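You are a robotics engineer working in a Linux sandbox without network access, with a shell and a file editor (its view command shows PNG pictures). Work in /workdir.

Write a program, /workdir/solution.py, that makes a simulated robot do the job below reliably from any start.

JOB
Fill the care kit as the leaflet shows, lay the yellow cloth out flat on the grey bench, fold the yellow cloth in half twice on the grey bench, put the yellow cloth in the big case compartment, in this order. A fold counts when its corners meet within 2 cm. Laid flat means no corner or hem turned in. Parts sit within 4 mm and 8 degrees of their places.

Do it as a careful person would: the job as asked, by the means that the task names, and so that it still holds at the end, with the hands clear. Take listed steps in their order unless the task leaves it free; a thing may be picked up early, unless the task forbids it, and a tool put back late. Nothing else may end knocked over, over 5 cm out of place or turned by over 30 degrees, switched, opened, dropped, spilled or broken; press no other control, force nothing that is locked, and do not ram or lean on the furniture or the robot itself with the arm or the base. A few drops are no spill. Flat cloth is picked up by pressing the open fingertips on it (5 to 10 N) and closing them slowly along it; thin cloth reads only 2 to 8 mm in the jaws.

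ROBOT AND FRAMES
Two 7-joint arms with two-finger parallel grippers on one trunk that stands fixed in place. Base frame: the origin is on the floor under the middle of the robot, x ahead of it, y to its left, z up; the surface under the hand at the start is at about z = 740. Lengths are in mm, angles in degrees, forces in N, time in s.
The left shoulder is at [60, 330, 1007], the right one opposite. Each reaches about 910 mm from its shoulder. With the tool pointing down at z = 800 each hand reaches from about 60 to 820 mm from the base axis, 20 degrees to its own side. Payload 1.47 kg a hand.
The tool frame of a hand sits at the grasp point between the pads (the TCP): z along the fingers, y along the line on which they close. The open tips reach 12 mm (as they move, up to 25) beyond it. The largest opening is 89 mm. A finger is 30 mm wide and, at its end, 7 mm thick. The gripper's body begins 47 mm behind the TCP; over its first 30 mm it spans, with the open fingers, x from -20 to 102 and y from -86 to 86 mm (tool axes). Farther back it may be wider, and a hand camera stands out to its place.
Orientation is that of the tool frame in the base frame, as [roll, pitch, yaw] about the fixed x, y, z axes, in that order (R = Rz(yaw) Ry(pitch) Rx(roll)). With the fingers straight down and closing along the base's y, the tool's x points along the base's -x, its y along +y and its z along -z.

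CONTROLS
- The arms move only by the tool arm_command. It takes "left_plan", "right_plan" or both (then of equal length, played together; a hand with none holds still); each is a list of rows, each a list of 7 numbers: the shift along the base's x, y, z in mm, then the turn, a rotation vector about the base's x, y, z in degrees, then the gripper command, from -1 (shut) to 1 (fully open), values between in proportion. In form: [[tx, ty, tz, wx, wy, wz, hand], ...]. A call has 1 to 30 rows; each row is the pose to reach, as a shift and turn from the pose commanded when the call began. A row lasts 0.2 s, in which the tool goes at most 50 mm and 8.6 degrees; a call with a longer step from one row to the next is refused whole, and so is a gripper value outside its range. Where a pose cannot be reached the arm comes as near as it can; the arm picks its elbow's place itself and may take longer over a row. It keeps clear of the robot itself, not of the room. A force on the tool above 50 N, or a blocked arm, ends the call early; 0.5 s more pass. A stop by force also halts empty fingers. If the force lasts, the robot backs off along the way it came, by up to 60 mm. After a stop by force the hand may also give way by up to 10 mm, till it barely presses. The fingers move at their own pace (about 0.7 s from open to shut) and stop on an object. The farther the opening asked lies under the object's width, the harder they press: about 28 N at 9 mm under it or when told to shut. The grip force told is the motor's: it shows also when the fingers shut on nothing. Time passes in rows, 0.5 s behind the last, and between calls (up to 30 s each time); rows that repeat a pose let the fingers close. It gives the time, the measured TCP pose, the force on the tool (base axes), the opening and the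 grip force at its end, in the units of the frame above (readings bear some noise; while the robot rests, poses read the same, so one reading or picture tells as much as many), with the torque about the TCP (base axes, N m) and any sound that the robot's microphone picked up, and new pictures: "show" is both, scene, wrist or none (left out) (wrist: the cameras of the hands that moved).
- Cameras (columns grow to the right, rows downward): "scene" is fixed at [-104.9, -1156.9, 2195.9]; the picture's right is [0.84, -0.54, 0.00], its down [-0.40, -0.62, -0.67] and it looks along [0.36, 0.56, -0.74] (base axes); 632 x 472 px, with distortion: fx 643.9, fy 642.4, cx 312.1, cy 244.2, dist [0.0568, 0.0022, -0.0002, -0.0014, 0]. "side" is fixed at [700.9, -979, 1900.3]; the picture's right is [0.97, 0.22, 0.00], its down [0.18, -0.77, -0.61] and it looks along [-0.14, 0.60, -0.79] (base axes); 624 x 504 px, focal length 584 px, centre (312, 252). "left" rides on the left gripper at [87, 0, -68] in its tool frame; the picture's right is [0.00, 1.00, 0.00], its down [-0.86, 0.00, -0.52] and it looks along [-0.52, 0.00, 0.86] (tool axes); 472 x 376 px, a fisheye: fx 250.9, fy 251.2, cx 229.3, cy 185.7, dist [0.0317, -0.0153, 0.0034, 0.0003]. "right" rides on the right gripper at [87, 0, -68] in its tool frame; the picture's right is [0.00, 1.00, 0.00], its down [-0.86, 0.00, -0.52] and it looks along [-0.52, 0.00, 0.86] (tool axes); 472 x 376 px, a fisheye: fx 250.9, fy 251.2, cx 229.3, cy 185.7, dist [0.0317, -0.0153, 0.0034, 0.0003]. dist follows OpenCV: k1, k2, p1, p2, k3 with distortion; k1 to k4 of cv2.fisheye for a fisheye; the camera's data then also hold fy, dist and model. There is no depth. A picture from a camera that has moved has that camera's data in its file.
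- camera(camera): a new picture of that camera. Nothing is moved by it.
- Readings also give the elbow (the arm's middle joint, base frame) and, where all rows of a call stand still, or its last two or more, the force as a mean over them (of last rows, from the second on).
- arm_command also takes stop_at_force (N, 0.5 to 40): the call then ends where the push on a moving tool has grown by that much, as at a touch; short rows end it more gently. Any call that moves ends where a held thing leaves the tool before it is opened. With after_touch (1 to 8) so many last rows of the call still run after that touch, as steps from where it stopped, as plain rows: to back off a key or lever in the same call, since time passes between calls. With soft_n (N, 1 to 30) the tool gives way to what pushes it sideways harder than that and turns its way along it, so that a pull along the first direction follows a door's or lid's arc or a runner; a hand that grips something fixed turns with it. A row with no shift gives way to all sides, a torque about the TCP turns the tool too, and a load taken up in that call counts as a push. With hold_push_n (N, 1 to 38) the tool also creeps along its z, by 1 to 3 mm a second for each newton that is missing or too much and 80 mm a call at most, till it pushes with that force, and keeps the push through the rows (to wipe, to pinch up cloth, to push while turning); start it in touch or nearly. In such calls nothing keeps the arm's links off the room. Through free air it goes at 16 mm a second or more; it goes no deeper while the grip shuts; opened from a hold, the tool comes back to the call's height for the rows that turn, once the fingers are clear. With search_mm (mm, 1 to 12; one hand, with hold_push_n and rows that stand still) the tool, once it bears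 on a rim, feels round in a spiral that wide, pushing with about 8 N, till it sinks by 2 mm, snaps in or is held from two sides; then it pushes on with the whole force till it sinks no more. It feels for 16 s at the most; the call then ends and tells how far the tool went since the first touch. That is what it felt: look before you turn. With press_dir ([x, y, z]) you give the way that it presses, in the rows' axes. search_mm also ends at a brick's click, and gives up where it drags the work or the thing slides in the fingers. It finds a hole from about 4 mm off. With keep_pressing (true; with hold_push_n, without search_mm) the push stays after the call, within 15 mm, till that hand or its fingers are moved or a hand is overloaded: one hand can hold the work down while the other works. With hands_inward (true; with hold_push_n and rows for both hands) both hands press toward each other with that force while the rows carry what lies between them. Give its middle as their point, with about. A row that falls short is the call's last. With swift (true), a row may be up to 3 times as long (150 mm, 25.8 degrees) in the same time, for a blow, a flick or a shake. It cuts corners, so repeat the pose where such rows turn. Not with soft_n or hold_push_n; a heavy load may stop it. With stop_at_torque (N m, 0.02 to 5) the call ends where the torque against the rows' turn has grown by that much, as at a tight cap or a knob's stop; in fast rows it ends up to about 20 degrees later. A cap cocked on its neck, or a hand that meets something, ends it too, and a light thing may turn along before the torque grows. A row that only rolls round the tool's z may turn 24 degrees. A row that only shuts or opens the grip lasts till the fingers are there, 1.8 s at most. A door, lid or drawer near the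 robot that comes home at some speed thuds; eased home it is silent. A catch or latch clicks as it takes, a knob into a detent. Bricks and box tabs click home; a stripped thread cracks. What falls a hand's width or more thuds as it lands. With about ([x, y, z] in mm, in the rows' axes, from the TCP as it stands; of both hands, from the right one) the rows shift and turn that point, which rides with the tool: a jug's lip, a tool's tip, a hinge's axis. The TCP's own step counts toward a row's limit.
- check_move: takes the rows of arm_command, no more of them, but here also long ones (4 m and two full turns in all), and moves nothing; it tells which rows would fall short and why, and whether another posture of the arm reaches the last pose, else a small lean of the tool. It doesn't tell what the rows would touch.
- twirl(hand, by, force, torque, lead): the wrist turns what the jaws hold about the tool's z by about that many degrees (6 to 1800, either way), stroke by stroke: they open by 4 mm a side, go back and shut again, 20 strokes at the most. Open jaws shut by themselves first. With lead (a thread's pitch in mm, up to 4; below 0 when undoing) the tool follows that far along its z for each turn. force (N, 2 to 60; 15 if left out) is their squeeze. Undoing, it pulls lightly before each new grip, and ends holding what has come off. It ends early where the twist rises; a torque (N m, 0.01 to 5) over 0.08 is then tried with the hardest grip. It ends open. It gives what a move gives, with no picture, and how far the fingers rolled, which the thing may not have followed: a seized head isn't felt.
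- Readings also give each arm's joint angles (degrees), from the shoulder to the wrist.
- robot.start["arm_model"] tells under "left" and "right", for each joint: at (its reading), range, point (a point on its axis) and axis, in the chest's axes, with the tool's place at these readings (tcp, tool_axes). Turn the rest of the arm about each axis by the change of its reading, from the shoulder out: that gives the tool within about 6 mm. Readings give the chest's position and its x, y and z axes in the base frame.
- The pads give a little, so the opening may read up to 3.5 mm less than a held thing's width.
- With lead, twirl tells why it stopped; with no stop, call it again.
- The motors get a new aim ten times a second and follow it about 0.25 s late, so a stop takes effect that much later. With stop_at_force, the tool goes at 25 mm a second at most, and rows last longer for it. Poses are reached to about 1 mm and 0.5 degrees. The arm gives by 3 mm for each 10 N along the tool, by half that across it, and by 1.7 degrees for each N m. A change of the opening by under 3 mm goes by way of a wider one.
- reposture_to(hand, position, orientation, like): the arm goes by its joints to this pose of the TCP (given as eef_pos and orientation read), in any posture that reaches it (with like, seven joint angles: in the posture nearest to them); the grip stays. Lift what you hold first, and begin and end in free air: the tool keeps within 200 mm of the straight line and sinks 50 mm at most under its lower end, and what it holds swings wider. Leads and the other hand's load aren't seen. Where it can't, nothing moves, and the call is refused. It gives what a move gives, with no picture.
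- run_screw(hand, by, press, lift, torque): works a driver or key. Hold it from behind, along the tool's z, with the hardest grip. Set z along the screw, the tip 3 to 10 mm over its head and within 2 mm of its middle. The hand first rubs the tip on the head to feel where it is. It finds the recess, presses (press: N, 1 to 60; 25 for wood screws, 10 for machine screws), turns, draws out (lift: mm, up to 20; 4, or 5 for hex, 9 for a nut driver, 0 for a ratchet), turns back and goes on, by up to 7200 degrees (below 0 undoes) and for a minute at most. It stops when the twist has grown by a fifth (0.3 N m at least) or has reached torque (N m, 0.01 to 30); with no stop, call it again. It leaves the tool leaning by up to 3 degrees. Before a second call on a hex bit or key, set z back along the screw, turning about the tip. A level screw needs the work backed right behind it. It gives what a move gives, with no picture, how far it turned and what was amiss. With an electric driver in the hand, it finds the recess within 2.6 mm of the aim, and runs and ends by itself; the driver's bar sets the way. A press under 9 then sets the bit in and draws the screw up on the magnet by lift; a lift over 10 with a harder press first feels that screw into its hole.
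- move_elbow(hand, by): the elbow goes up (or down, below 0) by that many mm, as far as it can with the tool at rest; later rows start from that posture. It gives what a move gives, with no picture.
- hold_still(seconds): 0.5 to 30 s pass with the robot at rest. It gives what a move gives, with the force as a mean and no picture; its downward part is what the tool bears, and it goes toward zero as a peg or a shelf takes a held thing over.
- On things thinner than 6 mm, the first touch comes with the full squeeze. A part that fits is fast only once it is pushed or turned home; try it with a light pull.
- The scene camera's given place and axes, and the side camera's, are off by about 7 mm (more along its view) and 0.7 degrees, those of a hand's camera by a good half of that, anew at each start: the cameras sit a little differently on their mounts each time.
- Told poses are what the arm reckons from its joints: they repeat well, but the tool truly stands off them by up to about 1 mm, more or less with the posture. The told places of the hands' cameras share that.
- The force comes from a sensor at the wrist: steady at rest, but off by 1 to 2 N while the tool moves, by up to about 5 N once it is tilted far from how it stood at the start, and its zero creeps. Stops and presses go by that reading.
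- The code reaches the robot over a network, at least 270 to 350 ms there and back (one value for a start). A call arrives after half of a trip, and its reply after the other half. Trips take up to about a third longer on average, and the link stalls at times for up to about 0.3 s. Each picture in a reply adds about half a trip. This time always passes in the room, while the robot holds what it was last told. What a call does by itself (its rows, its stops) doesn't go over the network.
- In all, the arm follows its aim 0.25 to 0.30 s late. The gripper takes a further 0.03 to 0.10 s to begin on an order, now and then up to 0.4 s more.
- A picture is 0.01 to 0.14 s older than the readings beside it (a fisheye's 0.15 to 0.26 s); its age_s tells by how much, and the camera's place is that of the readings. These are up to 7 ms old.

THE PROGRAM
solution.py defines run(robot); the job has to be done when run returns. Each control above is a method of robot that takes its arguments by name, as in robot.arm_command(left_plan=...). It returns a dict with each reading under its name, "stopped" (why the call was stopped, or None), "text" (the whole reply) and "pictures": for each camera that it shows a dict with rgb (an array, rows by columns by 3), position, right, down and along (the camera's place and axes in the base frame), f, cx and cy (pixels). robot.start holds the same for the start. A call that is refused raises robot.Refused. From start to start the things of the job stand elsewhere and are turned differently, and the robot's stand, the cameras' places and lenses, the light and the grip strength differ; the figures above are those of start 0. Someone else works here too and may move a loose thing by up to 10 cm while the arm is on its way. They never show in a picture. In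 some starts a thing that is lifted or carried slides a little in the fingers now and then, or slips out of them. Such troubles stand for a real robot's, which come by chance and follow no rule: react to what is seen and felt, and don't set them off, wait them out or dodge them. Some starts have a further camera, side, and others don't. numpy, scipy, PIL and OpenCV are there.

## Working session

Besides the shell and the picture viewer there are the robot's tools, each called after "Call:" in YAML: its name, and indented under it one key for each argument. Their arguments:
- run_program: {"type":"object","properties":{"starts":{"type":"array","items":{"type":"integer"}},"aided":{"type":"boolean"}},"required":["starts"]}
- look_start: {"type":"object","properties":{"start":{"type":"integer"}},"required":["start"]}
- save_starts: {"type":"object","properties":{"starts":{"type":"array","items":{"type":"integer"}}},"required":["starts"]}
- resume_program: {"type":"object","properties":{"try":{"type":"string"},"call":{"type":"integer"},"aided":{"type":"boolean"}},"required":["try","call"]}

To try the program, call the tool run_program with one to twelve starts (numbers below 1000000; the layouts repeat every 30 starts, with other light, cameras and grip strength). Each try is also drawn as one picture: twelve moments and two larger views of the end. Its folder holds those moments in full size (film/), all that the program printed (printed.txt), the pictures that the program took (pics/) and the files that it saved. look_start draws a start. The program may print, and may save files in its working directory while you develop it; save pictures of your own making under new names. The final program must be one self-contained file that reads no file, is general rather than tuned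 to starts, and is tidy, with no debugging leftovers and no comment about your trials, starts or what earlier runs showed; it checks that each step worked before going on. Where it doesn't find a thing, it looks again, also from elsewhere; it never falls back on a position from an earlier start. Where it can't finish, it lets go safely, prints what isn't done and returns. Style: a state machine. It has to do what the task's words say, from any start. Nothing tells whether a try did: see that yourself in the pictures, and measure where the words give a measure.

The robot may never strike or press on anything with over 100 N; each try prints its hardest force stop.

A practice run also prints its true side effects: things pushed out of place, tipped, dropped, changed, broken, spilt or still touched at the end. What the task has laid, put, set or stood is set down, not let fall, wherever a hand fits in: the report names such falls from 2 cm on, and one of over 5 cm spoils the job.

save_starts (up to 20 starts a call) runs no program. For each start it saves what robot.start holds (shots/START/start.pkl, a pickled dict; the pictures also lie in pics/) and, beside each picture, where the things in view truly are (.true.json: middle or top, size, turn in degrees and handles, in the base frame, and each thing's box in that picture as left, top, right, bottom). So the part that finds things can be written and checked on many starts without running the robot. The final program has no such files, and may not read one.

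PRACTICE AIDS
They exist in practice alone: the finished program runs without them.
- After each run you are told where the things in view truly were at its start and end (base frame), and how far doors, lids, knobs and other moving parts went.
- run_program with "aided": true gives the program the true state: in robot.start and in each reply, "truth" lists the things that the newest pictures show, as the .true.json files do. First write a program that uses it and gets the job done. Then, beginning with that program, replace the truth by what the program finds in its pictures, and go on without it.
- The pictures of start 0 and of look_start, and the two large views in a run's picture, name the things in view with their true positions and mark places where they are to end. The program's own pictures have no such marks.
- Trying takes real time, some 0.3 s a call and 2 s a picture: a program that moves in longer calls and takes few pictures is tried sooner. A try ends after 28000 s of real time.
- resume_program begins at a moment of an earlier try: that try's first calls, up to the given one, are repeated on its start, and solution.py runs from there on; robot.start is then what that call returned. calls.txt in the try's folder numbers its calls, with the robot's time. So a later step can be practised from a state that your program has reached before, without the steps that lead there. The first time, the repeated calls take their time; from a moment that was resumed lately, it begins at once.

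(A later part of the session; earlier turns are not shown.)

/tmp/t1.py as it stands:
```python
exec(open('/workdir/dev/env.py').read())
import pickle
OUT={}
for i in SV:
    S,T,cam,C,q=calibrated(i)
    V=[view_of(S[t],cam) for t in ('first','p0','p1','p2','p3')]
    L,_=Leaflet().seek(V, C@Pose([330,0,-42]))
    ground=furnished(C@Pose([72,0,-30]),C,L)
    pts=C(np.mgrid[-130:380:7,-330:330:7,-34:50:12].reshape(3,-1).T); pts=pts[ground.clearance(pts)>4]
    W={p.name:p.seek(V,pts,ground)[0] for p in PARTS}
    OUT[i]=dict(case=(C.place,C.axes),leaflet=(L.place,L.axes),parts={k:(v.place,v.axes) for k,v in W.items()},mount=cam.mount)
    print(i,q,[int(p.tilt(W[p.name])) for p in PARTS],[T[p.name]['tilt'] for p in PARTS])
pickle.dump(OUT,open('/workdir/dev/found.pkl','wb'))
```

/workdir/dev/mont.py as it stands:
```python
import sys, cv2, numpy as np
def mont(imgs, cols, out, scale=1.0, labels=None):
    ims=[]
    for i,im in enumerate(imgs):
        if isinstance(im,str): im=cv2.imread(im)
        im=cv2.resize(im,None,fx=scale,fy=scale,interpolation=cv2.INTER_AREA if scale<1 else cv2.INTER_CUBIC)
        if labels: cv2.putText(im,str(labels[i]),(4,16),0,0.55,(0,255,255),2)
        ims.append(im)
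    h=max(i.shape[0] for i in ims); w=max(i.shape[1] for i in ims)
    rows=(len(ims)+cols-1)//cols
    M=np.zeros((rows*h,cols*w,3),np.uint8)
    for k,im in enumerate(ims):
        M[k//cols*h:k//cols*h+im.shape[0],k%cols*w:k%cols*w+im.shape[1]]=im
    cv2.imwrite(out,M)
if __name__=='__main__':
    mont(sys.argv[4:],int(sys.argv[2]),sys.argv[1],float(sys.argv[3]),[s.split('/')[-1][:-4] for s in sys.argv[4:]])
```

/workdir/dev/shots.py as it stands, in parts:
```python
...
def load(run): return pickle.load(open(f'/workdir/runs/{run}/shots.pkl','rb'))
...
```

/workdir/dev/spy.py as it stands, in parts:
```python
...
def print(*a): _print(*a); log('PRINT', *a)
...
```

```bash
cd /workdir; for f in c e16 e24 e25 log spy t2 env kitonly sub show; do echo "#### $f"; cat dev/$f.py; done; cat dev/f.sh mk mkx
```

```text
#### c

def corners(): return np.array(TRUTH['yellow cloth']['own_corners'], float)
def report(tag):
    t = TRUTH['yellow cloth']; c = corners()
    log('CLOTH', tag, c.astype(int).tolist(), t['lies_open'], t['top_z'])
    return c
def gaps(tag):
    c = corners(); log('GAP', tag, {f'{i}{j}': int(norm(c[i] - c[j])) for i, j in ((0, 3), (1, 2), (0, 1), (2, 3), (0, 2), (1, 3))})
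SIDE = {'left': 1, 'right': -1}
def line(a):
    d = (a.place('left') - a.place('right'))[:2]
    return (a.place('left') + a.place('right')) / 2, bearing(d), norm(d) / 2
def apart(a, ctr, z=930):
    m, b, half = line(a)
    a.go(**{h: [(vec(a.place(h)[:2], max(a.place(h)[2], 850)), None), (vec(m[:2] + s * toward(b) * max(half, 140), max(a.place(h)[2], 880)), None), (vec(ctr[0], ctr[1] + 175 * s, z), None)] for h, s in SIDE.items()})
def look(a, ctr, tag):
    apart(a, ctr)
    a.asked['left'] = 88.8
    a.go(left=[(vec(ctr[0], ctr[1] + 60, 1020), down(-90))], right=[(vec(ctr[0], ctr[1] - 300, 980), None)], wait=1)
    a.call('camera', camera='left')
    return report(tag)
def approach(a, spots, w, thick):
    """spots: hand -> (tip place xy, tool axes)"""
    for h in spots: a.asked[h] = w
    m = np.mean([p for p, R in spots.values()], axis=0)
    if len(spots) == 2:
        a.go(**{h: [(vec(m[0], m[1] + 175 * SIDE[h], 900), None), (vec(m[0], m[1] + 175 * SIDE[h], 900), R), (vec(m + unit(p - m) * max(130, norm(p - m)), 880), None)] for h, (p, R) in spots.items()})
    tcp = {h: vec(p, 740 + thick + 1.5) - R[:, 2] * tip_reach(w) for h, (p, R) in spots.items()}
    a.go(**{h: [(tcp[h] + [0, 0, 80], R), (tcp[h] + [0, 0, 22], None)] for h, (p, R) in spots.items()})
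    a.go(step=11, **{h: [(tcp[h], None)] for h in spots})
def press(a, hands, push, w_end, shift=(0, 0), per=6, lead=4, **k):
    plans = {}
    for h in hands:
        w0 = a.asked[h] if a.asked[h] > 0 else a.opening(h); n = max(1, int(abs(w_end - w0) / per))
        d = shift[h] if isinstance(shift, dict) else shift
        plans[h + '_plan'] = [[0] * 6 + [a.grip_value(h)]] * lead + [[float(d[0] * f), float(d[1] * f), 0, 0, 0, 0, 2 * (w0 + (w_end - w0) * f) / 88.8 - 1] for f in [*np.arange(1, n + 1) / n, 1]]
        a.asked[h] = w_end
    n = max(map(len, plans.values()))
    a.call('arm_command', hold_push_n=push, **{h: p + p[-1:] * (n - len(p)) for h, p in plans.items()}, **k)
def lift(a, hands, by=22, **k):
    a.move(step=10, **k, **{h: [(a.place(h) + [0, 0, by], None)] for h in hands})
    log('WIDTH', [a.opening(h) for h in hands])
    return all(a.opening(h) > 0.9 for h in hands)
def pinch(a, spots, w=40, push=7, thick=1, shift=(0, 0)):
    approach(a, spots, w, thick)
    press(a, spots, push, 0, shift, per=8 if thick == 1 else 6)
    return lift(a, spots)
def carry(a, way, half, b, yaws, out=0, **k):
    """way: list of (middle of the fingertips, lean vector)"""
    legs = {}
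    for h, s in SIDE.items():
        legs[h] = []
        for m, lean in way:
            R = down(yaws[h], vec(lean) - s * toward(b) * (out if h == 'left' else 0))
            legs[h].append((vec(m) + vec(toward(b), 0) * half * s - 25 * R[:, 2], R))
    a.go(**legs, **k)
def lay(a, L, end, u, tilt, thick, floor=740, clear=20, drag=25, stretch=False, yaws=None, out=0, show=None, lean0=0):
    m, b, half = line(a); b2 = b + wrap(bearing(u) + 90 - b, 180)
    yaws = yaws or {h: yaw_and_lean(a.tool(h))[0] + b2 - b for h in HANDS}
    top = floor + L; s = end - u * (L + drag); z = -u * tilt * lean0
    a.go(step=25, **{h: [(vec(a.place(h)[:2], top + 25 + clear if L < 200 else 880), None)] for h in HANDS})
    if stretch: half = min(half, 115)
    carry(a, [(vec(s - u * 15, top + clear), z)], half, b2, yaws, step=30, wait=2, out=out, **({'show': show} if show else {}))
    if show: log('HANG', (np.mean([a.place(h)[2] for h in HANDS]) - 25 - corners()[:, 2]).astype(int).tolist())
    if stretch:
        a.move(step=4, stop_at_force=1.5, **{h: [(a.place(h) + vec(toward(b2), 0) * sd * (165 - half), None)] for h, sd in SIDE.items()})
        half = line(a)[2] - 3; log('SPAN', 2 * half)
    carry(a, [(vec(s - u * 15, top + 8), z), (vec(s, top - 12), z), (vec(s + u * (L - 25), floor + 25), -u * tilt * 0.8), (vec(end, floor + 2 + 1.5 * thick + tilt / 12), -u * tilt)], half, b2, yaws, step=18 if L < 200 else 28, wait=1, out=out)
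def let_go(a, w=16, hands=HANDS):
    a.set_fingers({h: w for h in hands}, steps=1)
    a.go(step=12, **{h: [(a.place(h) - 40 * a.tool(h)[:, 2], None)] for h in hands})
def unpinch(a, w, shift, hands=HANDS, push=4):
    press(a, hands, push, w, shift, per=9)
    a.move(step=12, **{h: [(a.place(h) + [0, 0, 40], None)] for h in hands})
def run(robot):
    try: work(robot)
    except Trouble as t: log('TROUBLE', t)
    finally: dump()
def corner_spot(c, k, inset=24):
    d = unit(c[k][:2] - np.array(TRUTH['yellow cloth']['centre'][:2]))
    return c[k][:2] - inset * d, bearing(d)
def smooth(a, c, kl, kr, u, extra, variant):
    """drag corners kl, kr along u to where a flat square has them"""
    c = c[:, :2]; others = [k for k in range(4) if k not in (kl, kr)]
    v = vec(0, 1); base = max(c[k] @ u for k in others) + 312 + extra
    base = max(base, max(c[kl] @ u, c[kr] @ u) + 8)
    mid = (c[kl] + c[kr]) @ v / 2
    spots, shift = {}, {}
    for h, k in (('left', kl), ('right', kr)):
        d = unit(u + SIDE[h] * v); shift[h] = u * base + v * (mid + SIDE[h] * 158) - c[k]
        spots[h] = (c[k] - d * (17 if variant == 0 else 25), down(bearing(d) + (180 if u[0] > 0 else 0)))
    w0, w1 = (0, 0) if variant == 0 else (24, 50)
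    approach(a, spots, w0, 1)
    n = int(max(norm(s) for s in shift.values()) / 6) + 2
    plans = {h + '_plan': [[0] * 6 + [a.grip_value(h)]] * 4 + [[float(shift[h][0] * f), float(shift[h][1] * f), 0, 0, 0, 0, 2 * (w0 + (w1 - w0) * f) / 88.8 - 1] for f in [*np.arange(1, min(n, 24) + 1) / min(n, 24), 1]] for h in HANDS}
    for h in HANDS: a.asked[h] = w1
    a.call('arm_command', hold_push_n=3, **plans)
    a.move(step=12, **{h: [(a.place(h) + [0, 0, 40], None)] for h in HANDS})
#### e16
STARTS = [1, 3, 4, 5, 6, 12, 16, 19, 20, 9, 24, 15]
def outline(u, v):
    """extent of the outline along u and v: (lo_u, hi_u, lo_v, hi_v)"""
    q = np.array(TRUTH['yellow cloth']['corners'])[:, :2]; pu, pv = np.sort(q @ u), np.sort(q @ v)
    return pu[:2].mean(), pu[2:].mean(), pv[:2].mean(), pv[2:].mean()
def hang(tag, a):
    log('HANG', tag, (a.place('left')[2] - 25 - corners()[:, 2]).astype(int).tolist())
def to_strip(a, X, Y, idx):
    ex, ey = vec(1, 0), vec(0, 1)
    c = corners()
    for attempt in range(3):
        p, y = corner_spot(c, 3)
        if pinch(a, {'left': (p, down(y))}):
            goal = p + np.clip(vec(X + 40, Y - 60) - p, [-100, -260], [50, -70])
            a.go(step=25, left=[(vec(goal, 775), None), (vec(goal, 768), None)])
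            let_go(a, 30, ['left']); c = look(a, (X + 60, Y + 60), 'fetched'); break
        let_go(a, 30, ['left']); c = look(a, (X + 60, Y + 60), 'missed')
    for attempt in range(3):
        pl, yl = corner_spot(c, 2, 22); pr, yr = corner_spot(c, 3, 22)
        if pinch(a, {'left': (pl, down(yl + 180)), 'right': (pr, down(yr + 180))}, w=38): break
        a.go(**{h: [(vec(a.place(h)[:2], 769), None)] for h in HANDS}); let_go(a, 30); c = look(a, (X + 60, Y + 60), 'missed')
    lay(a, 282, vec(X + 120, Y), ex, 0, 1, stretch=True, yaws={'left': 225, 'right': 135})
    unpinch(a, 50, (0, 0))
    c = look(a, (X, Y), 'flat1')
    if TRUTH['yellow cloth']['lies_open'] < 0.78: raise Trouble('not flat')
    for attempt in range(2):
        smooth(a, c, 2, 3, ex, 3, 1); c = look(a, (X, Y), 'A')
        if TRUTH['yellow cloth']['lies_open'] > 0.975: break
        smooth(a, c, 1, 0, -ex, 3, 1); c = look(a, (X, Y), 'B')
        if TRUTH['yellow cloth']['lies_open'] > 0.96: break
    c = c[:, :2]; v = unit(c[1] + c[2] - c[0] - c[3]); b = bearing(v); w = [40, 26, 52][idx % 3]; log('VARIANT f1', w)
    pinch(a, {'left': ((c[1] + c[2]) / 2 - 18 * v, down(b + 180)), 'right': ((c[0] + c[3]) / 2 + 18 * v, down(b))}, w=w, push=5)
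    lay(a, 150 - w / 3, vec(X + 60, Y), ex, 25, 1); let_go(a)
    c = look(a, (X, Y), 'fold1'); gaps('fold1')
    return c
def work(robot):
    a = Arms(Spy(robot)); me = which(robot); idx = STARTS.index(me)
    cx, cy = TRUTH['care kit case']['centre'][:2]
    X, Y = max(cx + 45, 420), cy + 420; ex, ey = vec(1, 0), vec(0, 1)
    a.reposture('right', vec(cx + 60, cy + 50, 1000), down(-60))
    c = to_strip(a, X, Y, idx)
    w, push, pre = [(52, 3, 0), (56, 3, 0), (48, 3, 0), (52, 6, 0), (52, 3, (54, 30)), (66, 3, (52, 26))][idx // 2]; log('VARIANT f2', w, push, pre)
    c = c[:, :2]; v = unit(c[1] + c[2] - c[0] - c[3]); n = vec(v[1], -v[0]); e = c.mean(0); b = bearing(n)
    spots = {'left': (e + n * 142, down(b + 180)), 'right': (e + n * 16, down(b))}
    if pre:
        approach(a, spots, pre[0], 2); press(a, HANDS, 3, pre[1]); lift(a, HANDS, 30); a.set_fingers({h: w for h in HANDS})
        a.go(step=11, **{h: [(vec(a.place(h)[:2], 740 + tip_reach(w) + 3.5), None)] for h in HANDS})
        press(a, HANDS, push, 0); lift(a, HANDS)
    else: pinch(a, spots, w, push, 2)
    L = 160 - w / 2 - ((pre[0] - pre[1]) / 2 if pre else 0)
    lay(a, L, vec(X - 18, Y - 40), -ey, 25, 2, show='wrist'); let_go(a, 20)
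    c = look(a, (X, Y), 'fold2'); gaps('fold2')
    for k in range(3):
        mode, d, push = [('edge', 18, 5), ('on', 52, 3), ('edge', 28, 5), ('on', 40, 3), ('edge', 40, 10), ('edge', 28, 12)][(idx + 2 * k + idx // 6) % 6]; log('VARIANT c', mode, d, push)
        x0, x1, y0, y1 = outline(ex, ey); ym = (y0 + y1) / 2
        if mode == 'edge': w = d + 14; x = x1 - d + w / 2; shift = -ex * w / 2; lean = 4; L = 156 - d; keep = d * 0.7
        else: w = d; x = x1 - 8 - w / 2; shift = (0, 0); lean = 0; L = 156 - 8 - w; keep = 8 + w * 0.8
        pinch(a, {'left': (vec(x, ym + 63), down(270, -ex * lean)), 'right': (vec(x, ym - 63), down(90, -ex * lean))}, w, push, 4, shift=shift)
        if k < 2: lay(a, L + 8, vec(X + 60 - keep, Y), ex, 25, 4, show='wrist')
        else: lay(a, L + 8, vec(cx + 78 - keep, cy + 63), ex, 20, 4, floor=757, clear=45, drag=10, out=10 if cx > 400 else 0, show='wrist')
        let_go(a, 24)
        if k < 2: look(a, (X, Y), 'again')
        else: apart(a, (cx, cy + 130)); a.go(right=[(vec(cx, cy + 23, 950), None)], show='wrist'); report('case')
        gaps('c')
#### e24
def quad(): return np.array(TRUTH['yellow cloth']['corners'])[:, :2]
def slide(a, h, p, yaw, w, thick, shift, spin=0, push=4, per=15):
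    approach(a, {h: (p, down(yaw))}, w, thick); n = int(min(max(norm(shift) / per, abs(spin) / 6, 2), 25)); g = a.grip_value(h)
    a.call('arm_command', hold_push_n=push, **{h + '_plan': [[0] * 6 + [g]] * 4 + [[float(shift[0] * f), float(shift[1] * f), 0, 0, 0, float(spin * f), g] for f in [*np.arange(1, n + 1) / n, 1]]})
    a.move(step=15, **{h: [(a.place(h) + [0, 0, 45], None)]})
def peek(a, p, tag):
    a.asked['left'] = 88.8; a.go(left=[(vec(a.place('left')[:2], max(a.place('left')[2], 860)), None), (vec(p[0], p[1] + 40, 1000), down(-90))], show='wrist', wait=1); c = report(tag); gaps(tag); return c
def scoop(a, h, R, way, w, show='none'):
    """way: places of the lower fingertip's inner edge; shuts with that edge at rest"""
    across = R[:, 1] * np.sign(R[2, 1]); a.asked[h] = w
    tcp = lambda e, w: vec(e) + across * w / 2 - R[:, 2] * tip_reach(w)
    a.go(**{h: [(tcp(e, w), R) for e in way[:2]]})
    a.go(step=14, wait=1, show=show, **{h: [(tcp(e, w), R) for e in way[2:]]})
    ws = np.linspace(w, 0, int(w / 10) + 1)[1:]; a.asked[h] = 0
    a.call('arm_command', show=show, **{h + '_plan': [[*map(float, tcp(way[-1], x) - a.place(h)), 0, 0, 0, 2 * x / 88.8 - 1] for x in [*ws, 0, 0, 0]]})
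    log('WIDTH', a.opening(h))
def edge_fold(a, ye, tilt=55, tilt2=38, height=115, over=30, show='none', land=752):
    h = 'left'; q = quad(); q = q[np.argsort(q[:, 1])]; e, p = q[:2].mean(0), q[2:].mean(0); span = norm(p - e); u = unit(e - p)
    slide(a, h, p + 52 * u, 270, 80, 2, vec(0, ye + over - p[1]), wrap(-90 - bearing(u)))
    peek(a, vec(p[0], ye - 120), 'at edge')
    q = quad(); q = q[np.argsort(q[:, 1])]; e, p = q[:2].mean(0), q[2:].mean(0); u = vec(0, -1); g = span - (ye - e[1]) - 4; log('G', g, span)
    x = p[0]; R = down(180, u * tilt)
    scoop(a, h, R, [(x, ye + 75, 830), (x, ye + 75, 720), (x, ye + 60, 697), (x, ye + 4, 697), (x, ye + 4, 740)], 80, show); report('gripped')
    tip = a.place(h) + 25 * R[:, 2]; end = vec(e - u * g, land); way = []
    for t in np.linspace(0, 180, 13)[1:]:
        f = (1 - np.cos(np.radians(t))) / 2; Rt = down(180, u * (tilt - (tilt + tilt2) * t / 180))
        way.append((tip + (end - tip) * f + UP * height * np.sin(np.radians(t)) - 25 * Rt[:, 2], Rt))
    a.go(step=22, show=show, **{h: way[:6]}); report('mid')
    a.go(step=15, wait=1, show=show, **{h: way[6:]}); report('down'); gaps('down'); U = vec(u, 0)
    a.set_fingers({h: 10}); a.go(step=10, **{h: [(a.place(h) + U * 35 + UP * 8, None), (a.place(h) + U * 45 + UP * 60, None)]})
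    return peek(a, e - u * 78, 'fold2')
def to_case(a, cx, cy, show='none', w=40, depth=6):
    q = quad(); m = q.mean(0); q = q[np.argsort(q[:, 0])]; n = unit(q[2:].mean(0) - q[:2].mean(0))
    slide(a, 'left', m + vec(12, -12), 270, 70, 5, vec(cx + 20, cy + 370) - m, wrap(-90 - bearing(n)))
    peek(a, vec(cx + 20, cy + 370), 'back'); a.go(left=[(vec(cx + 60, cy + 560, 1020), None)])
    q = quad(); q = q[np.argsort(q[:, 1])]; x, y = q[:2].mean(0); R = down(180, vec(0, 35))
    scoop(a, 'right', R, [(x, y - 20, 900), (x, y - 20, 770), (x, y - 16, 745), (x, y + depth + 6, 745), (x, y + depth + 10, 748)], w, show)
    def go(*tips, **k): a.go(step=14, right=[(vec(t) - 25 * R[:, 2], None) for t in tips], **k)
    go((cx, cy + 270, 770), (cx, cy + 200, 815), (cx, cy + 150, 822), (cx, cy + 60, 810), (cx, cy + 8, 800), (cx, cy + 4, 772), wait=1, show=show); report('in')
    let_go(a, 14, ['right'])
    a.go(right=[(vec(cx, cy + 23, 950), down(90))], wait=1, show='wrist'); report('case'); gaps('case')
def work(robot):
    a = Arms(Spy(robot)); a.call('camera', camera='left'); report('before'); gaps('before')
    cx, cy = 343, -250
    a.go(right=[(vec(400, -300, 1000), None)])
    edge_fold(a, cy + 845, show='wrist'); to_case(a, cx, cy, 'wrist')
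#### e25
def carry_in(a, cx, cy, show='none', over=34):
    h = 'left'; ye = cy + 845
    q = quad(); m = q.mean(0); q = q[np.argsort(-q[:, 1])]; n = unit(q[2:].mean(0) - q[:2].mean(0)); half = norm(q[2:].mean(0) - q[:2].mean(0)) / 2
    slide(a, h, m, 90, 70, 5, vec(0, ye + over - half - m[1]), (90 - bearing(n)) % 360)
    peek(a, vec(m[0], ye - 100), 'turned'); q = quad(); x = q[:, 0].mean() + 12; u = vec(0, -1); R = down(180, u * 55)
    scoop(a, h, R, [(x, ye + 75, 830), (x, ye + 75, 720), (x, ye + 60, 697), (x, ye + 4, 697), (x, ye + 4, 739)], 80, show); report('gripped')
    def go(*tips, **k): a.go(**{h: [(vec(t[:3]) - 25 * down(180, u * t[3])[:, 2], down(180, u * t[3])) for t in tips]}, **k)
    go((x, ye - 10, 800, 55), (x, ye - 60, 900, 55), step=20, wait=2, show='both'); report('hang'); gaps('hang')
    go((cx, cy + 240, 930, 55), (cx + 12, cy - 10, 925, 55), step=35, wait=4, show='both'); cx += 12; report('over'); gaps('over')
    go((cx, cy - 22, 897, 55), (cx, cy - 8, 872, 55), step=12, wait=1, show=show); report('touch'); gaps('touch')
    go((cx, cy + 85, 800, 42), (cx, cy + 112, 778, 32), (cx, cy + 114, 770, 28), step=12, wait=1, show=show); report('in'); gaps('in')
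    a.set_fingers({h: 14}); a.go(step=10, **{h: [(a.place(h) + [0, 22, 22], None), (a.place(h) + [0, 35, 80], None)]})
    a.asked[h] = 88.8; a.go(left=[(vec(cx, cy + 120, 960), down(270))], wait=1, show='wrist'); report('case'); gaps('case')
def work(robot):
    a = Arms(Spy(robot)); a.call('camera', camera='left'); report('before'); gaps('before')
    a.go(right=[(vec(330, -560, 1000), None)])
    carry_in(a, 343, -250, 'wrist')
#### log

IDS={0: [390.2, 37.1, 1080.1], 1: [446.7, 120.7, 1045.0], 2: [458.3, 64.5, 1003.2], 3: [436.1, 154.7, 1043.3], 4: [375.2, 111.3, 1082.3], 5: [443.9, 130.0, 1006.1], 6: [385.0, 71.3, 1082.6], 7: [427.5, 177.1, 1065.0], 8: [465.5, 258.7, 1006.6], 9: [376.8, 105.6, 1073.5], 10: [409.2, 216.1, 1054.6], 11: [409.6, 215.2, 1024.5], 12: [413.9, 205.7, 1073.8], 13: [453.0, 95.2, 1008.0], 14: [381.1, 91.6, 1056.9], 15: [445.9, 123.8, 1014.9], 16: [388.1, 52.9, 1072.0], 17: [447.7, 117.7, 1051.4], 18: [422.3, 190.7, 1086.5], 19: [415.1, 205.7, 1058.5], 20: [479.5, 235.7, 1010.5], 21: [437.2, 151.9, 1048.4], 22: [362.3, 147.7, 1094.4], 23: [375.9, 107.7, 1091.6], 24: [469.9, 138.4, 1002.6], 25: [416.9, 200.3, 1069.5], 26: [429.4, 174.6, 1070.9], 27: [390.4, 31.1, 1095.3], 28: [365.9, 139.4, 1097.1], 29: [451.9, 99.5, 1050.6]}

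import pickle, builtins
def which(robot): return min(IDS,key=lambda i: np.linalg.norm(np.subtract(IDS[i],robot.start['left_eef_pos'])))
LOG = open('log.txt', 'w'); TRUTH = {}; SHOTS = []
def log(*a): builtins.print(*a, file=LOG, flush=True)
def note(rep):
    for t in rep.get('truth') or []: TRUTH[t['name']] = t
    for name, p in (rep.get('pictures') or {}).items():
        SHOTS.append(dict(name=name, pic=p, truth=rep.get('truth'), readings={k: v for k, v in (rep if 'left_eef_pos' in rep else LAST[0]).items() if k not in ('pictures', 'truth')}))
LAST = [None]
class Spy:
    def __init__(s, robot):
        s._r = robot; s.start = robot.start; s.Refused = robot.Refused; s.n = 0; LAST[0] = robot.start; note(robot.start)
    def __getattr__(s, name):
        def f(**k):
            t = time.time(); s.n += 1
            try: rep = getattr(s._r, name)(**k)
            except s.Refused as e:
                log('  #', s.n, name, 'REFUSED', e); raise
            note(rep)
            hs = [h for h in HANDS if h + '_plan' in k or k.get('hand') == h]
            if 'left_eef_pos' in rep: LAST[0] = rep
            extra = [l for l in rep['text'].split('\n') if 'reach' in l or 'sound' in l or 'heard' in l or 'short' in l]
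            log(f"  #{s.n} [{rep.get('clock')} r{time.time()-t:.0f}] {name[:7]}", k.get('camera', ''), f'shot{len(SHOTS)-1}' if rep.get('pictures') else '', *[f"{h[0].upper()} {rep[h+'_eef_pos']} y{yaw_and_lean(Rotation.from_euler('xyz', rep[h+'_orientation'], degrees=True).as_matrix())[0]:.0f} j7 {rep[h+'_joint angles'][6]:.0f} w{rep[h+'_width']} F{rep[h+'_force']}" for h in hs if h + '_eef_pos' in rep], (rep['stopped'] or '')[:75], *extra)
            return rep
        return f
def dump(): pickle.dump(SHOTS, open('shots.pkl', 'wb'))
def ticket(name):
    import os
    for n in range(100):
        try: os.mkdir(f'/tmp/ticket_{name}_{n}'); return n
        except FileExistsError: pass
#### spy
import functools, traceback
_run = run; _print = print
def print(*a): _print(*a); log('PRINT', *a)
def _spy(cls, name, after=None):
    f = getattr(cls, name)
    @functools.wraps(f)
    def g(self, *a, **k):
        t = time.process_time()
        if not a and not k: log('STATE', name)
        r = f(self, *a, **k)
        if after: log('   >', name, after(self, r, *a), f'cpu{time.process_time()-t:.1f}')
        return r
    setattr(cls, name, g)
def _pp(p): return f'{p.place.round(1)} t{angle_between(p.axes[:, 2], UP):.0f}'
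def _tr(name):
    t = TRUTH.get(name); return f"TRUE {t['centre']} t{t['tilt']}" if t else ''
def _mv(s, r):
    m = s.move
    return m and f'{m.part.name} {getattr(s.carry_on, "__name__", 0)} grip {m.grip.place.round(0)} pitch {angle_between(m.grip.axes[:, 2], -UP):.0f} open {m.opening:.0f} from {_pp(m.start)} {np.round(vec(*yaw_and_lean((m.start @ m.grip).axes)))} to {m.goal.place.round()} {np.round(vec(*yaw_and_lean((m.goal @ m.grip).axes)))}'
_AFTER = dict(choose_move=_mv, find_case=lambda s, r: f'{s.case.place.round(1)} {bearing(s.case.axes[:, 0]):.2f} {s.cameras["right"].mount.round(2)} ' + _tr('care kit case'),
    find_parts=lambda s, r: [f'{p.name} {_pp(q)} {_tr(p.name)}' for p, q in s.loose.items()],
    see_load=lambda s, r, v: f'{s.in_hand[1].place.round(1)} planned {s.move.grip.inverse().place.round(1)} {_pp(v.hand_pose @ s.in_hand[1])} {_tr(s.move.part.name)}',
    sits_right=lambda s, r, p, v: f'{p.name} {r} {_pp(s.case @ p.seat())} {_tr(p.name)}')
for _c in ClothStates.__mro__[:-1]:
    for _n, _f in list(vars(_c).items()):
        if callable(_f) and (_n in _AFTER or (_f.__code__.co_argcount == 1 and _n not in ('standing', '__init__') and (_f.__doc__ or _c is not Worker) and _n not in getattr(_c, '_quiet', ()))): _spy(_c, _n, _AFTER.get(_n))
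_fit = fit_to_edges
def fit_to_edges(thing, pose, views, *a, **k):
    r = _fit(thing, pose, views, *a, **k)
    if len(views) == 1: log('     fit', getattr(thing, 'name', 'case'), (r[0].place - pose.place).round(1), turn_vector(r[0].axes @ pose.axes.T).round(1), f'share {r[1]:.2f}', f'trust {thing.trust(r[0], views, r[1]):.2f}' if hasattr(thing, 'trust') else '')
    return r
def run(robot):
    try: _run(Spy(robot))
    except Exception: print('CRASH', traceback.format_exc())
    finally: dump(); log('CPU', time.process_time())
#### t2
exec(open('/workdir/dev/env.py').read())
import re
def cases(pattern, runs=('021', '022', '026')):
    for d in sorted(glob.glob('/workdir/runs/0*')):
        r = os.path.basename(d)
        if r[:3] not in runs or not os.path.exists(d + '/shots.pkl'): continue
        last, hits = None, []
        for l in open(d + '/log.txt'):
            m = re.search(r'shot(\d+)', l)
            if m: last = int(m.group(1))
            if re.search(pattern, l): hits.append(last)
        if hits:
            S = pickle.load(open(d + '/shots.pkl', 'rb'))
            for n in hits:
                t = [t for t in S[n]['truth'] if t['name'] == 'yellow cloth']
                if t: yield r, S[n], t[0]
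def top(v, t, label, half=200, n=200):
    c = np.array(t['own_corners'], float); m = (c.min(0) + c.max(0)) / 2; g = np.mgrid[-half:half:n * 1j, -half:half:n * 1j]
    P = np.stack([m[0] - g[0], m[1] - g[1], 0 * g[0] + 741], -1)
    im = np.clip(sample(v.rgb, v.project(P)), 0, 255).astype(np.uint8)[:, :, ::-1].copy()
    px = lambda p: (int((half - (p[1] - m[1])) * n / 2 / half), int((half - (p[0] - m[0])) * n / 2 / half))
    for k, p in enumerate(c): cv2.circle(im, px(v.on_level(v.project(p), 741)), 2, (0, 0, 255), -1)
    cv2.putText(im, label, (3, 11), 0, 0.4, (255, 255, 255), 1)
    return im, px
if __name__ == '__main__':
    grid([top(view_of(s, Camera()), t, f"{r[1:3]}/{r[9:]} {t['lies_open']}")[0] for r, s, t in cases(sys.argv[1], sys.argv[2].split(','))][:48], 8)
#### env
import sys, glob, os
sys.path.insert(0,'/workdir/dev')
for f in sorted(glob.glob('/workdir/src/*.py')): exec(compile(open(f).read(), f, 'exec'))
from sv import *
np.set_printoptions(precision=2, suppress=True, linewidth=200)
def view_of(s, cam):
    r = s['readings']; h = s['name']
    return View(s['pic'], cam, Pose(r[h + '_eef_pos'], Rotation.from_euler('xyz', r[h + '_orientation'], degrees=True).as_matrix()), r[h + '_width'])
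def case_of(T):
    b = T['big case compartment']['top']; return level_pose(b[0], b[1] - 63, 782, 0)
def draw(im, px, col=(0, 255, 0), k=1):
    for p in np.reshape(px, (-1, 2)): cv2.circle(im, (int((p[0] + .5) * k * 16 - 8), int((p[1] + .5) * k * 16 - 8)), 10, col, -1, cv2.LINE_AA, 4)
def true_pose(t):
    return Pose(t['centre'], turn([0, 0, t['yaw']])) if t['tilt'] == 0 else None
def crop(v, c, half=48, n=300, pts=None):
    eye = v.pose().place; d = unit(c - eye); r = unit(np.cross(d, UP)); u = np.cross(r, d)
    g = np.linspace(-half, half, n); P = c + g[None, :, None] * r - g[:, None, None] * u
    im = np.clip(sample(v.rgb, v.project(P)), 0, 255).astype(np.uint8)[:, :, ::-1].copy()
    if pts is not None:
        q = pts - eye; q = q * (norm(c - eye) / (q @ d))[:, None] + eye - c
        draw(im, (np.stack([q @ r, -q @ u], 1) + half) / (2 * half) * (n - 1))
    return im
def level(z): return lambda p: vec((p.place[2] - z) / 0.05, p.axes[:2, 2] / 0.0005)
def calibrated(i, tags=('c0', 'c1', 'c2', 'first', 'p0', 'p2')):
    S, T = survey(i); cam = Camera(); view_of(S['first'], cam); case = Case(); C = case_of(T)
    V = [view_of(S[t], cam) for t in tags]
    C, q = fit_to_edges(case, C, V, level(782), (14, 8), True); case.open_pockets = PARTS
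    C, q = fit_to_edges(case, C, V, level(782), (4, 2, 2), True)
    return S, T, cam, C, q
def shots_of(run):
    S = pickle.load(open(f'/workdir/runs/{run}/shots.pkl', 'rb')); cams = {h: Camera() for h in HANDS}
    return S, cams
def grid(ims, n=4):
    h = max(i.shape[0] for i in ims); w = max(i.shape[1] for i in ims)
    ims = [np.pad(i, ((0, h - i.shape[0]), (0, w - i.shape[1]), (0, 0))) for i in ims]; ims += [ims[0] * 0] * (-len(ims) % n)
    cv2.imwrite('/workdir/v/a.png', np.vstack([np.hstack(ims[k:k + n]) for k in range(0, len(ims), n)]))
def shot_after(run, pattern, nth=0, back=True):
    """number of the last shot taken before the nth log line with that pattern"""
    import re
    last, hits = None, []
    for l in open(f'/workdir/runs/{run}/log.txt'):
        m = re.search(r'shot(\d+)', l)
        if m: last = int(m.group(1))
        if re.search(pattern, l): hits.append(last)
    return hits[nth]
#### kitonly
class ClothStates(KitStates):
    def find_cloth(self): print('KIT DONE')
    def give_up(self, why): print('GAVE UP', why)
#### sub
def sub(p, *pairs):
    p = '/workdir/' + p; s = open(p).read()
    for a, b in zip(pairs[::2], pairs[1::2]):
        assert a in s, (p, a)
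        s = s.replace(a, b)
    open(p, 'w').write(s)
def between(p, a, b, new):
    p = '/workdir/' + p; s = open(p).read(); i = s.index(a); j = s.index(b, i) if b else len(s)
    open(p, 'w').write(s[:i] + new + s[j:])
#### show
import sys, pickle, numpy as np, cv2
run = sys.argv[1]; S = pickle.load(open(f'/workdir/runs/{run}/shots.pkl', 'rb')); ims = []
for a in sys.argv[2:]:
    s = S[int(a)]; im = np.ascontiguousarray(s['pic']['rgb'][:, :, ::-1]); im = cv2.resize(im, (400, 319), interpolation=cv2.INTER_AREA)
    cv2.putText(im, f"{a} {s['name']}", (4, 16), 0, 0.55, (0, 0, 255), 2); ims.append(im)
n = min(4, len(ims)); ims += [ims[0] * 0] * (-len(ims) % n)
cv2.imwrite('/workdir/v/a.png', np.vstack([np.hstack(ims[k:k + n]) for k in range(0, len(ims), n)]))
f() { grep -v "camera " runs/$1/log.txt | sed 's/arm_com *//; s/ j7 -*[0-9]*//; s/ F\[[^]]*\]//; s/ cpu.*//; s/stopped in row/st/; s/the force on the tool changed.*/force/' | cut -c1-${W:-170}; }
#!/bin/sh
# ./mk [dev files to insert before the run loop]
extra=""; for n in "$@"; do extra="$extra dev/$n.py"; done
cat src/[a-y]_*.py dev/log.py $extra src/z_run.py dev/spy.py > solution.py
#!/bin/sh
cat src/a_geometry.py src/b_motion.py dev/log.py dev/c.py $(for n in "$@"; do echo dev/$n.py; done) > solution.py
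```

```bash
cd /workdir; cat dev/t1.py dev/sv.py; ls runs | awk -F_ '{print $1}' | uniq -c | tr '\n' ' '; sed -n 1,60p src/d_things.py | head -5; grep -n "class \|    def " src/d_things.py; cat shots/0/pics/000_left.true.json 2>/dev/null | head -c 100; python - <<'E'
import pickle
S=pickle.load(open('/workdir/runs/026_start5/shots.pkl','rb'))
print([t for t in S[-1]['truth'] if t['name']=='yellow cloth'])
E
```

```text
exec(open('/workdir/dev/env.py').read())
ims = []; LEFT = {}
for i in SV:
    S, T = survey(i); cam = Camera(); view_of(S['h0'], cam); C = case_of(T); shape = Case()
    V = [view_of(S[t], cam) for t in ('l0', 'l1') if t in S]
    C2, q = fit_to_edges(shape, C, V, near(C, 0.3, 0.05), (10, 5, 3, 2), True)
    c = np.array(T['yellow cloth']['own_corners'], float)
    print(i, len(V), round(q, 2), cam.mount.round(2), (C2.place - C.place).round(1))
    LEFT[i] = cam
    for tag in ('h0', 'h1'):
        v = view_of(S[tag], cam); m = c.mean(0)
        g = np.mgrid[-165:165:1.0, -165:165:1.0]; P = np.stack([m[0] + 20 - g[0], m[1] + 30 - g[1], 0 * g[0] + 741], -1)
        im = np.clip(sample(v.rgb, v.project(P)), 0, 255).astype(np.uint8)[:, :, ::-1].copy()
        for k, p in enumerate(c):
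            p = v.on_level(v.project(p), 741); px = (int(165 - (p[1] - m[1] - 30)), int(165 - (p[0] - m[0] - 20)))
            cv2.circle(im, px, 2, (0, 0, 255), -1); cv2.putText(im, str(k), (px[0] + 4, px[1] - 4), 0, 0.4, (255, 0, 0), 1)
        cv2.putText(im, f'{i} {tag}', (3, 14), 0, 0.5, (255, 255, 255), 1)
        if tag == 'h0' or i in (0, 1, 3): ims.append(im)
grid(ims, 5)
import pickle, numpy as np, sys
sys.path.insert(0,'/workdir/dev')
from mont import mont
SV=[0, 1, 3, 13, 17, 20, 21, 23, 25, 28, 6, 8]
def survey(i):
    S=pickle.load(open(f'/workdir/runs/034_start{i}/shots.pkl','rb')); T={}
    for s in S:
        for t in s['truth'] or []: T[t['name']]=t
    return {s['tag']:s for s in S if 'tag' in s}, T
def bgr(s): return np.ascontiguousarray(np.asarray(s['pic']['rgb'])[:,:,::-1])
      1 003       2 004       6 005       1 006       1 007      12 008       1 009       1 010       1 011       1 012       1 013       1 014       1 015       1 016       1 017       1 018       1 019       1 020      12 021      12 022       1 023       1 024       1 025      12 026       1 027       1 028       1 029       1 030       1 031       1 032      12 033      12 034      12 035      12 036       1 037       1 038       1 039       1 040       1 041       1 042       1 043 

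# -------------------------------------------------------------------- things

class Part:
5:class Part:
9:    def __init__(self, name, pocket, marks, profile, stretch=0.0):
20:    def around(self, radius, z, spacing):
29:    def skin_patches(self, spacing):
42:    def distance(self, points):
48:    def contours(self, eye):
71:    def seek(self, views, points, ground):
94:    def trust(self, pose, views, share):
106:    def rest_and_rate(self, places, axes, views, ground):
111:    def height_over(self, ground, places, axes):
115:    def levelled(self, pose, kept, ground):
124:    def settled(self, pose, ground):
136:    def resting_doubt(self, pose):
141:    def squeezed(self, held):
147:    def tilt(self, pose):
150:    def seat(self):
192:class Case:
196:    def __init__(self, filled=()):
204:    def seek(self, views, points, before):
216:    def contours(self, eye):
231:class Leaflet:
235:    def __init__(self):
246:    def seek(self, views, guess):
253:class Ground:
257:    def __init__(self, heights=None):
260:    def with_block(self, pose, low, high, top):
267:    def with_points(self, points):
273:    def widened(self, by):
277:    def clearance(self, points):
{"time_s": 0.0, "things": [{"name": "wax tin", "centre": [499.0, -196.0, 760.0], "size": [55.0, 55.0[{'name': 'yellow cloth', 'centre': [338.0, -200.0, 767.0], 'corners': [[268.0, -110.0, 758.0], [288.0, -279.0, 771.0], [393.0, -259.0, 757.0], [380.0, -99.0, 758.0]], 'top_z': 793.0, 'own_corners': [[299.0, -179.0, 758.0], [272.0, -128.0, 759.0], [268.0, -110.0, 758.0], [249.0, -166.0, 758.0]], 'lies_open': 0.23}]
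```

```bash
cd /workdir; sed -n '/^def rectangle/,$p' src/d_things.py
```

```text
def rectangle(x0, x1, y0, y1, z, spacing):
    return np.array([[x, y, z] for x in np.arange(x0 + spacing / 2, x1, spacing) for y in np.arange(y0 + spacing / 2, y1, spacing)])


class Case:
    """The case; its own frame lies in the middle of its rim, with the foam on the -y side."""
    RIM_Z, FLOOR, POCKET_FLOOR, FOAM_END = BENCH_Z + 42, -25.0, -12.0, -40.0

    def __init__(self, filled=()):
        foam, floor = rectangle(-100, 100, -165, -40, 0, 14), rectangle(-100, 100, -40, 165, -12, 14)
        for part in filled:
            foam = foam[part.distance(part.seat().own(foam)) > 2]
        places = np.vstack([foam, floor])
        self.skin = places, 0 * places + UP / len(places), np.array(["foam"] * len(foam) + ["wood"] * len(floor))
        self.open_pockets = []

    def seek(self, views, points, before):
        """The pose near one of the points that best explains the views, turned about as it was before, and its score."""
        best = (None, 0.0)
        for spot in colour_spots(views, "wood", points, 3):
            axes = turn(np.outer(np.linspace(-1, 1, 144), UP) * (30 if before else 180)) @ (before or Pose()).axes
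            places = vec(spot[:2], self.RIM_Z) - axes @ [0, 60, 0] + np.random.default_rng(1).normal(size=(len(axes), 3)) * [25, 25, 0]
            pose = evolve(lambda *poses: colour_match(self, *poses, views), places, axes, [25, 25, 0], [0, 0, 12], 12)
            best = max(best, (pose, colour_match(self, pose.place[None], pose.axes[None], views)[0] / len(views)), key=lambda f: f[1])
            if best[1] > 0.45:
                break
        return best

    def contours(self, eye):
        """The foam's outline and the rims of the open pockets, each running so that the lighter side is on its right."""
        z = self.FLOOR * (eye[1] > self.FOAM_END)
        sides = [((-95, -165, 0), (95, -165, 0)), ((100, -160, 0), (100, -45, 0)),
                 ((70, self.FOAM_END, z), (-70, self.FOAM_END, z)), ((-100, -45, 0), (-100, -160, 0))]
        points = [np.linspace(first, last, 30) for first, last in sides]
        tangents = [np.gradient(line, axis=0) for line in points]
        for part in self.open_pockets:
            ring, outward = part.around(part.pocket[2], 0, 5.0)
            points.append(ring + vec(part.pocket[:2], 0))
            tangents.append(np.cross(UP, outward))
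        points = np.vstack(points)
        return points, unit(np.vstack(tangents)), np.ones(len(points))


class Leaflet:
    """The leaflet on its stand; its own frame lies in the middle of its lower edge, x pointing behind it."""
    HALF_WIDTH, DEPTH, HEIGHT = 210.0, 193.0, 265.0

    def __init__(self):
        slope = unit([self.DEPTH, 0, self.HEIGHT])
        along, upward = np.linspace(-200, 200, 30)[:, None] * [0, 1, 0], np.linspace(10, 150, 10)[:, None] * slope
        side = vec(0, self.HALF_WIDTH, 0)
        paper, bench = ([along + slope * off] + [upward + sign * (side - [0, off, 0]) for sign in (1, -1)] for off in (3, -3))
        paper += [rows + slope * 9 for rows in paper[:1]] + [along + slope * up for up in (40, 80, 120, 160)]
        bench += [along - [off, 0, 0] for off in (9, 20)]
        paper, bench = np.vstack(paper), np.vstack(bench)
        places = np.vstack([paper, bench])
        self.skin = places, 0 * places + UP, np.array(["paper"] * len(paper) + ["bench"] * len(bench))

    def seek(self, views, guess):
        scatter = np.random.default_rng(1).uniform(-1, 1, (2, 500, 3))
        pose = evolve(lambda *poses: colour_match(self, *poses, views), guess.place + scatter[0] * [70, 90, 0],
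                      turn(scatter[1] * [0, 0, 20]) @ guess.axes, [12, 25, 0], [0, 0, 4], 12)
        return pose, colour_match(self, pose.place[None], pose.axes[None], views)[0] / len(self.skin[0])


class Ground:
    """A map of how high things stand on the bench."""
    CORNER, CELL = np.array([50.0, -950.0]), 2.0

    def __init__(self, heights=None):
        self.heights = np.full((550, 900), BENCH_Z, np.float32) if heights is None else heights

    def with_block(self, pose, low, high, top):
        """Adds a block over a rectangle of a level frame; top gives its height there from its x."""
        cells = np.moveaxis(np.indices(self.heights.shape), 0, -1) * self.CELL + self.CORNER
        own = (cells - pose.place[:2]) @ pose.axes[:2, :2]
        inside = ((own >= low) & (own <= high)).all(-1)
        return Ground(np.where(inside, np.maximum(pose.place[2] + top(own[..., 0]), self.heights), self.heights).astype(np.float32))

    def with_points(self, points):
        heights = self.heights.copy()
        cells = np.clip(np.round((points[:, :2] - self.CORNER) / self.CELL).astype(int), 0, np.array(heights.shape) - 1)
        np.maximum.at(heights, tuple(cells.T), points[:, 2])
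        return Ground(heights)

    def widened(self, by):
        size = 2 * int(by / self.CELL) + 1
        return Ground(cv2.dilate(self.heights, cv2.getStructuringElement(cv2.MORPH_ELLIPSE, (size, size))))

    def clearance(self, points):
        return points[..., 2] - sample(self.heights, ((points[..., :2] - self.CORNER) / self.CELL)[..., ::-1], BENCH_Z)


def furnished(board, case, leaflet):
    """The ground with the work board, the case and the leaflet on it."""
    ground = Ground().with_block(board, (-185, -185), (185, 185), lambda x: 0)
    ground = ground.with_block(case, (-106, -171), (106, 171), lambda x: np.where(abs(x) > 100, 0, Case.FLOOR))
    for near, far in ((-171, Case.FOAM_END), (165, 171)):
        ground = ground.with_block(case, (-106, near), (106, far), lambda x: 0)
    return ground.with_block(leaflet, (-8, -Leaflet.HALF_WIDTH), (Leaflet.DEPTH, Leaflet.HALF_WIDTH),
                             lambda x: (x + 8) * Leaflet.HEIGHT / Leaflet.DEPTH)
```

```bash
cd /workdir; export OMP_NUM_THREADS=1; python dev/t1.py
```

```text
0 1 1.0 [-3.77 -1.48  4.86  0.08 -0.29  0.06] [0. 0. 0.]
1 2 0.89 [ 1.15 -0.73  8.54 -0.09 -0.35  0.18] [-0.1 -0.2  0. ]
3 2 1.0 [-1.61 -0.61 -7.43 -0.51 -0.08  0.27] [-0. -0. -0.]
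13 2 1.0 [ 0.73 -0.23  0.69 -0.44 -0.16  0.62] [ 0.1 -0.2  0. ]
17 1 1.0 [-0.83  0.75 18.68 -0.15 -0.04  0.02] [0. 0. 0.]
20 2 1.0 [ 0.16 -3.11  0.55 -0.24  0.35  0.  ] [0.1 0.1 0. ]
21 2 1.0 [ 1.98  0.98  4.67  0.01  0.01 -0.  ] [ 0. -0.  0.]
23 2 1.0 [-0.61 -2.19 11.83  0.14  0.3  -0.15] [0. 0. 0.]
25 2 1.0 [ 6.07  2.25  3.41 -0.39 -0.05  0.38] [-0.1 -0.2  0. ]
28 2 0.91 [ 2.81 -4.1   5.53 -0.54  0.5   0.36] [ 0.1 -0.   0. ]
6 2 1.0 [-3.05 -1.33 -0.12 -0.4   0.37  0.05] [0.1 0.1 0. ]
8 2 1.0 [-0.51  4.34  0.92 -0.37  0.22 -0.23] [ 0.   0.1 -0. ]
```

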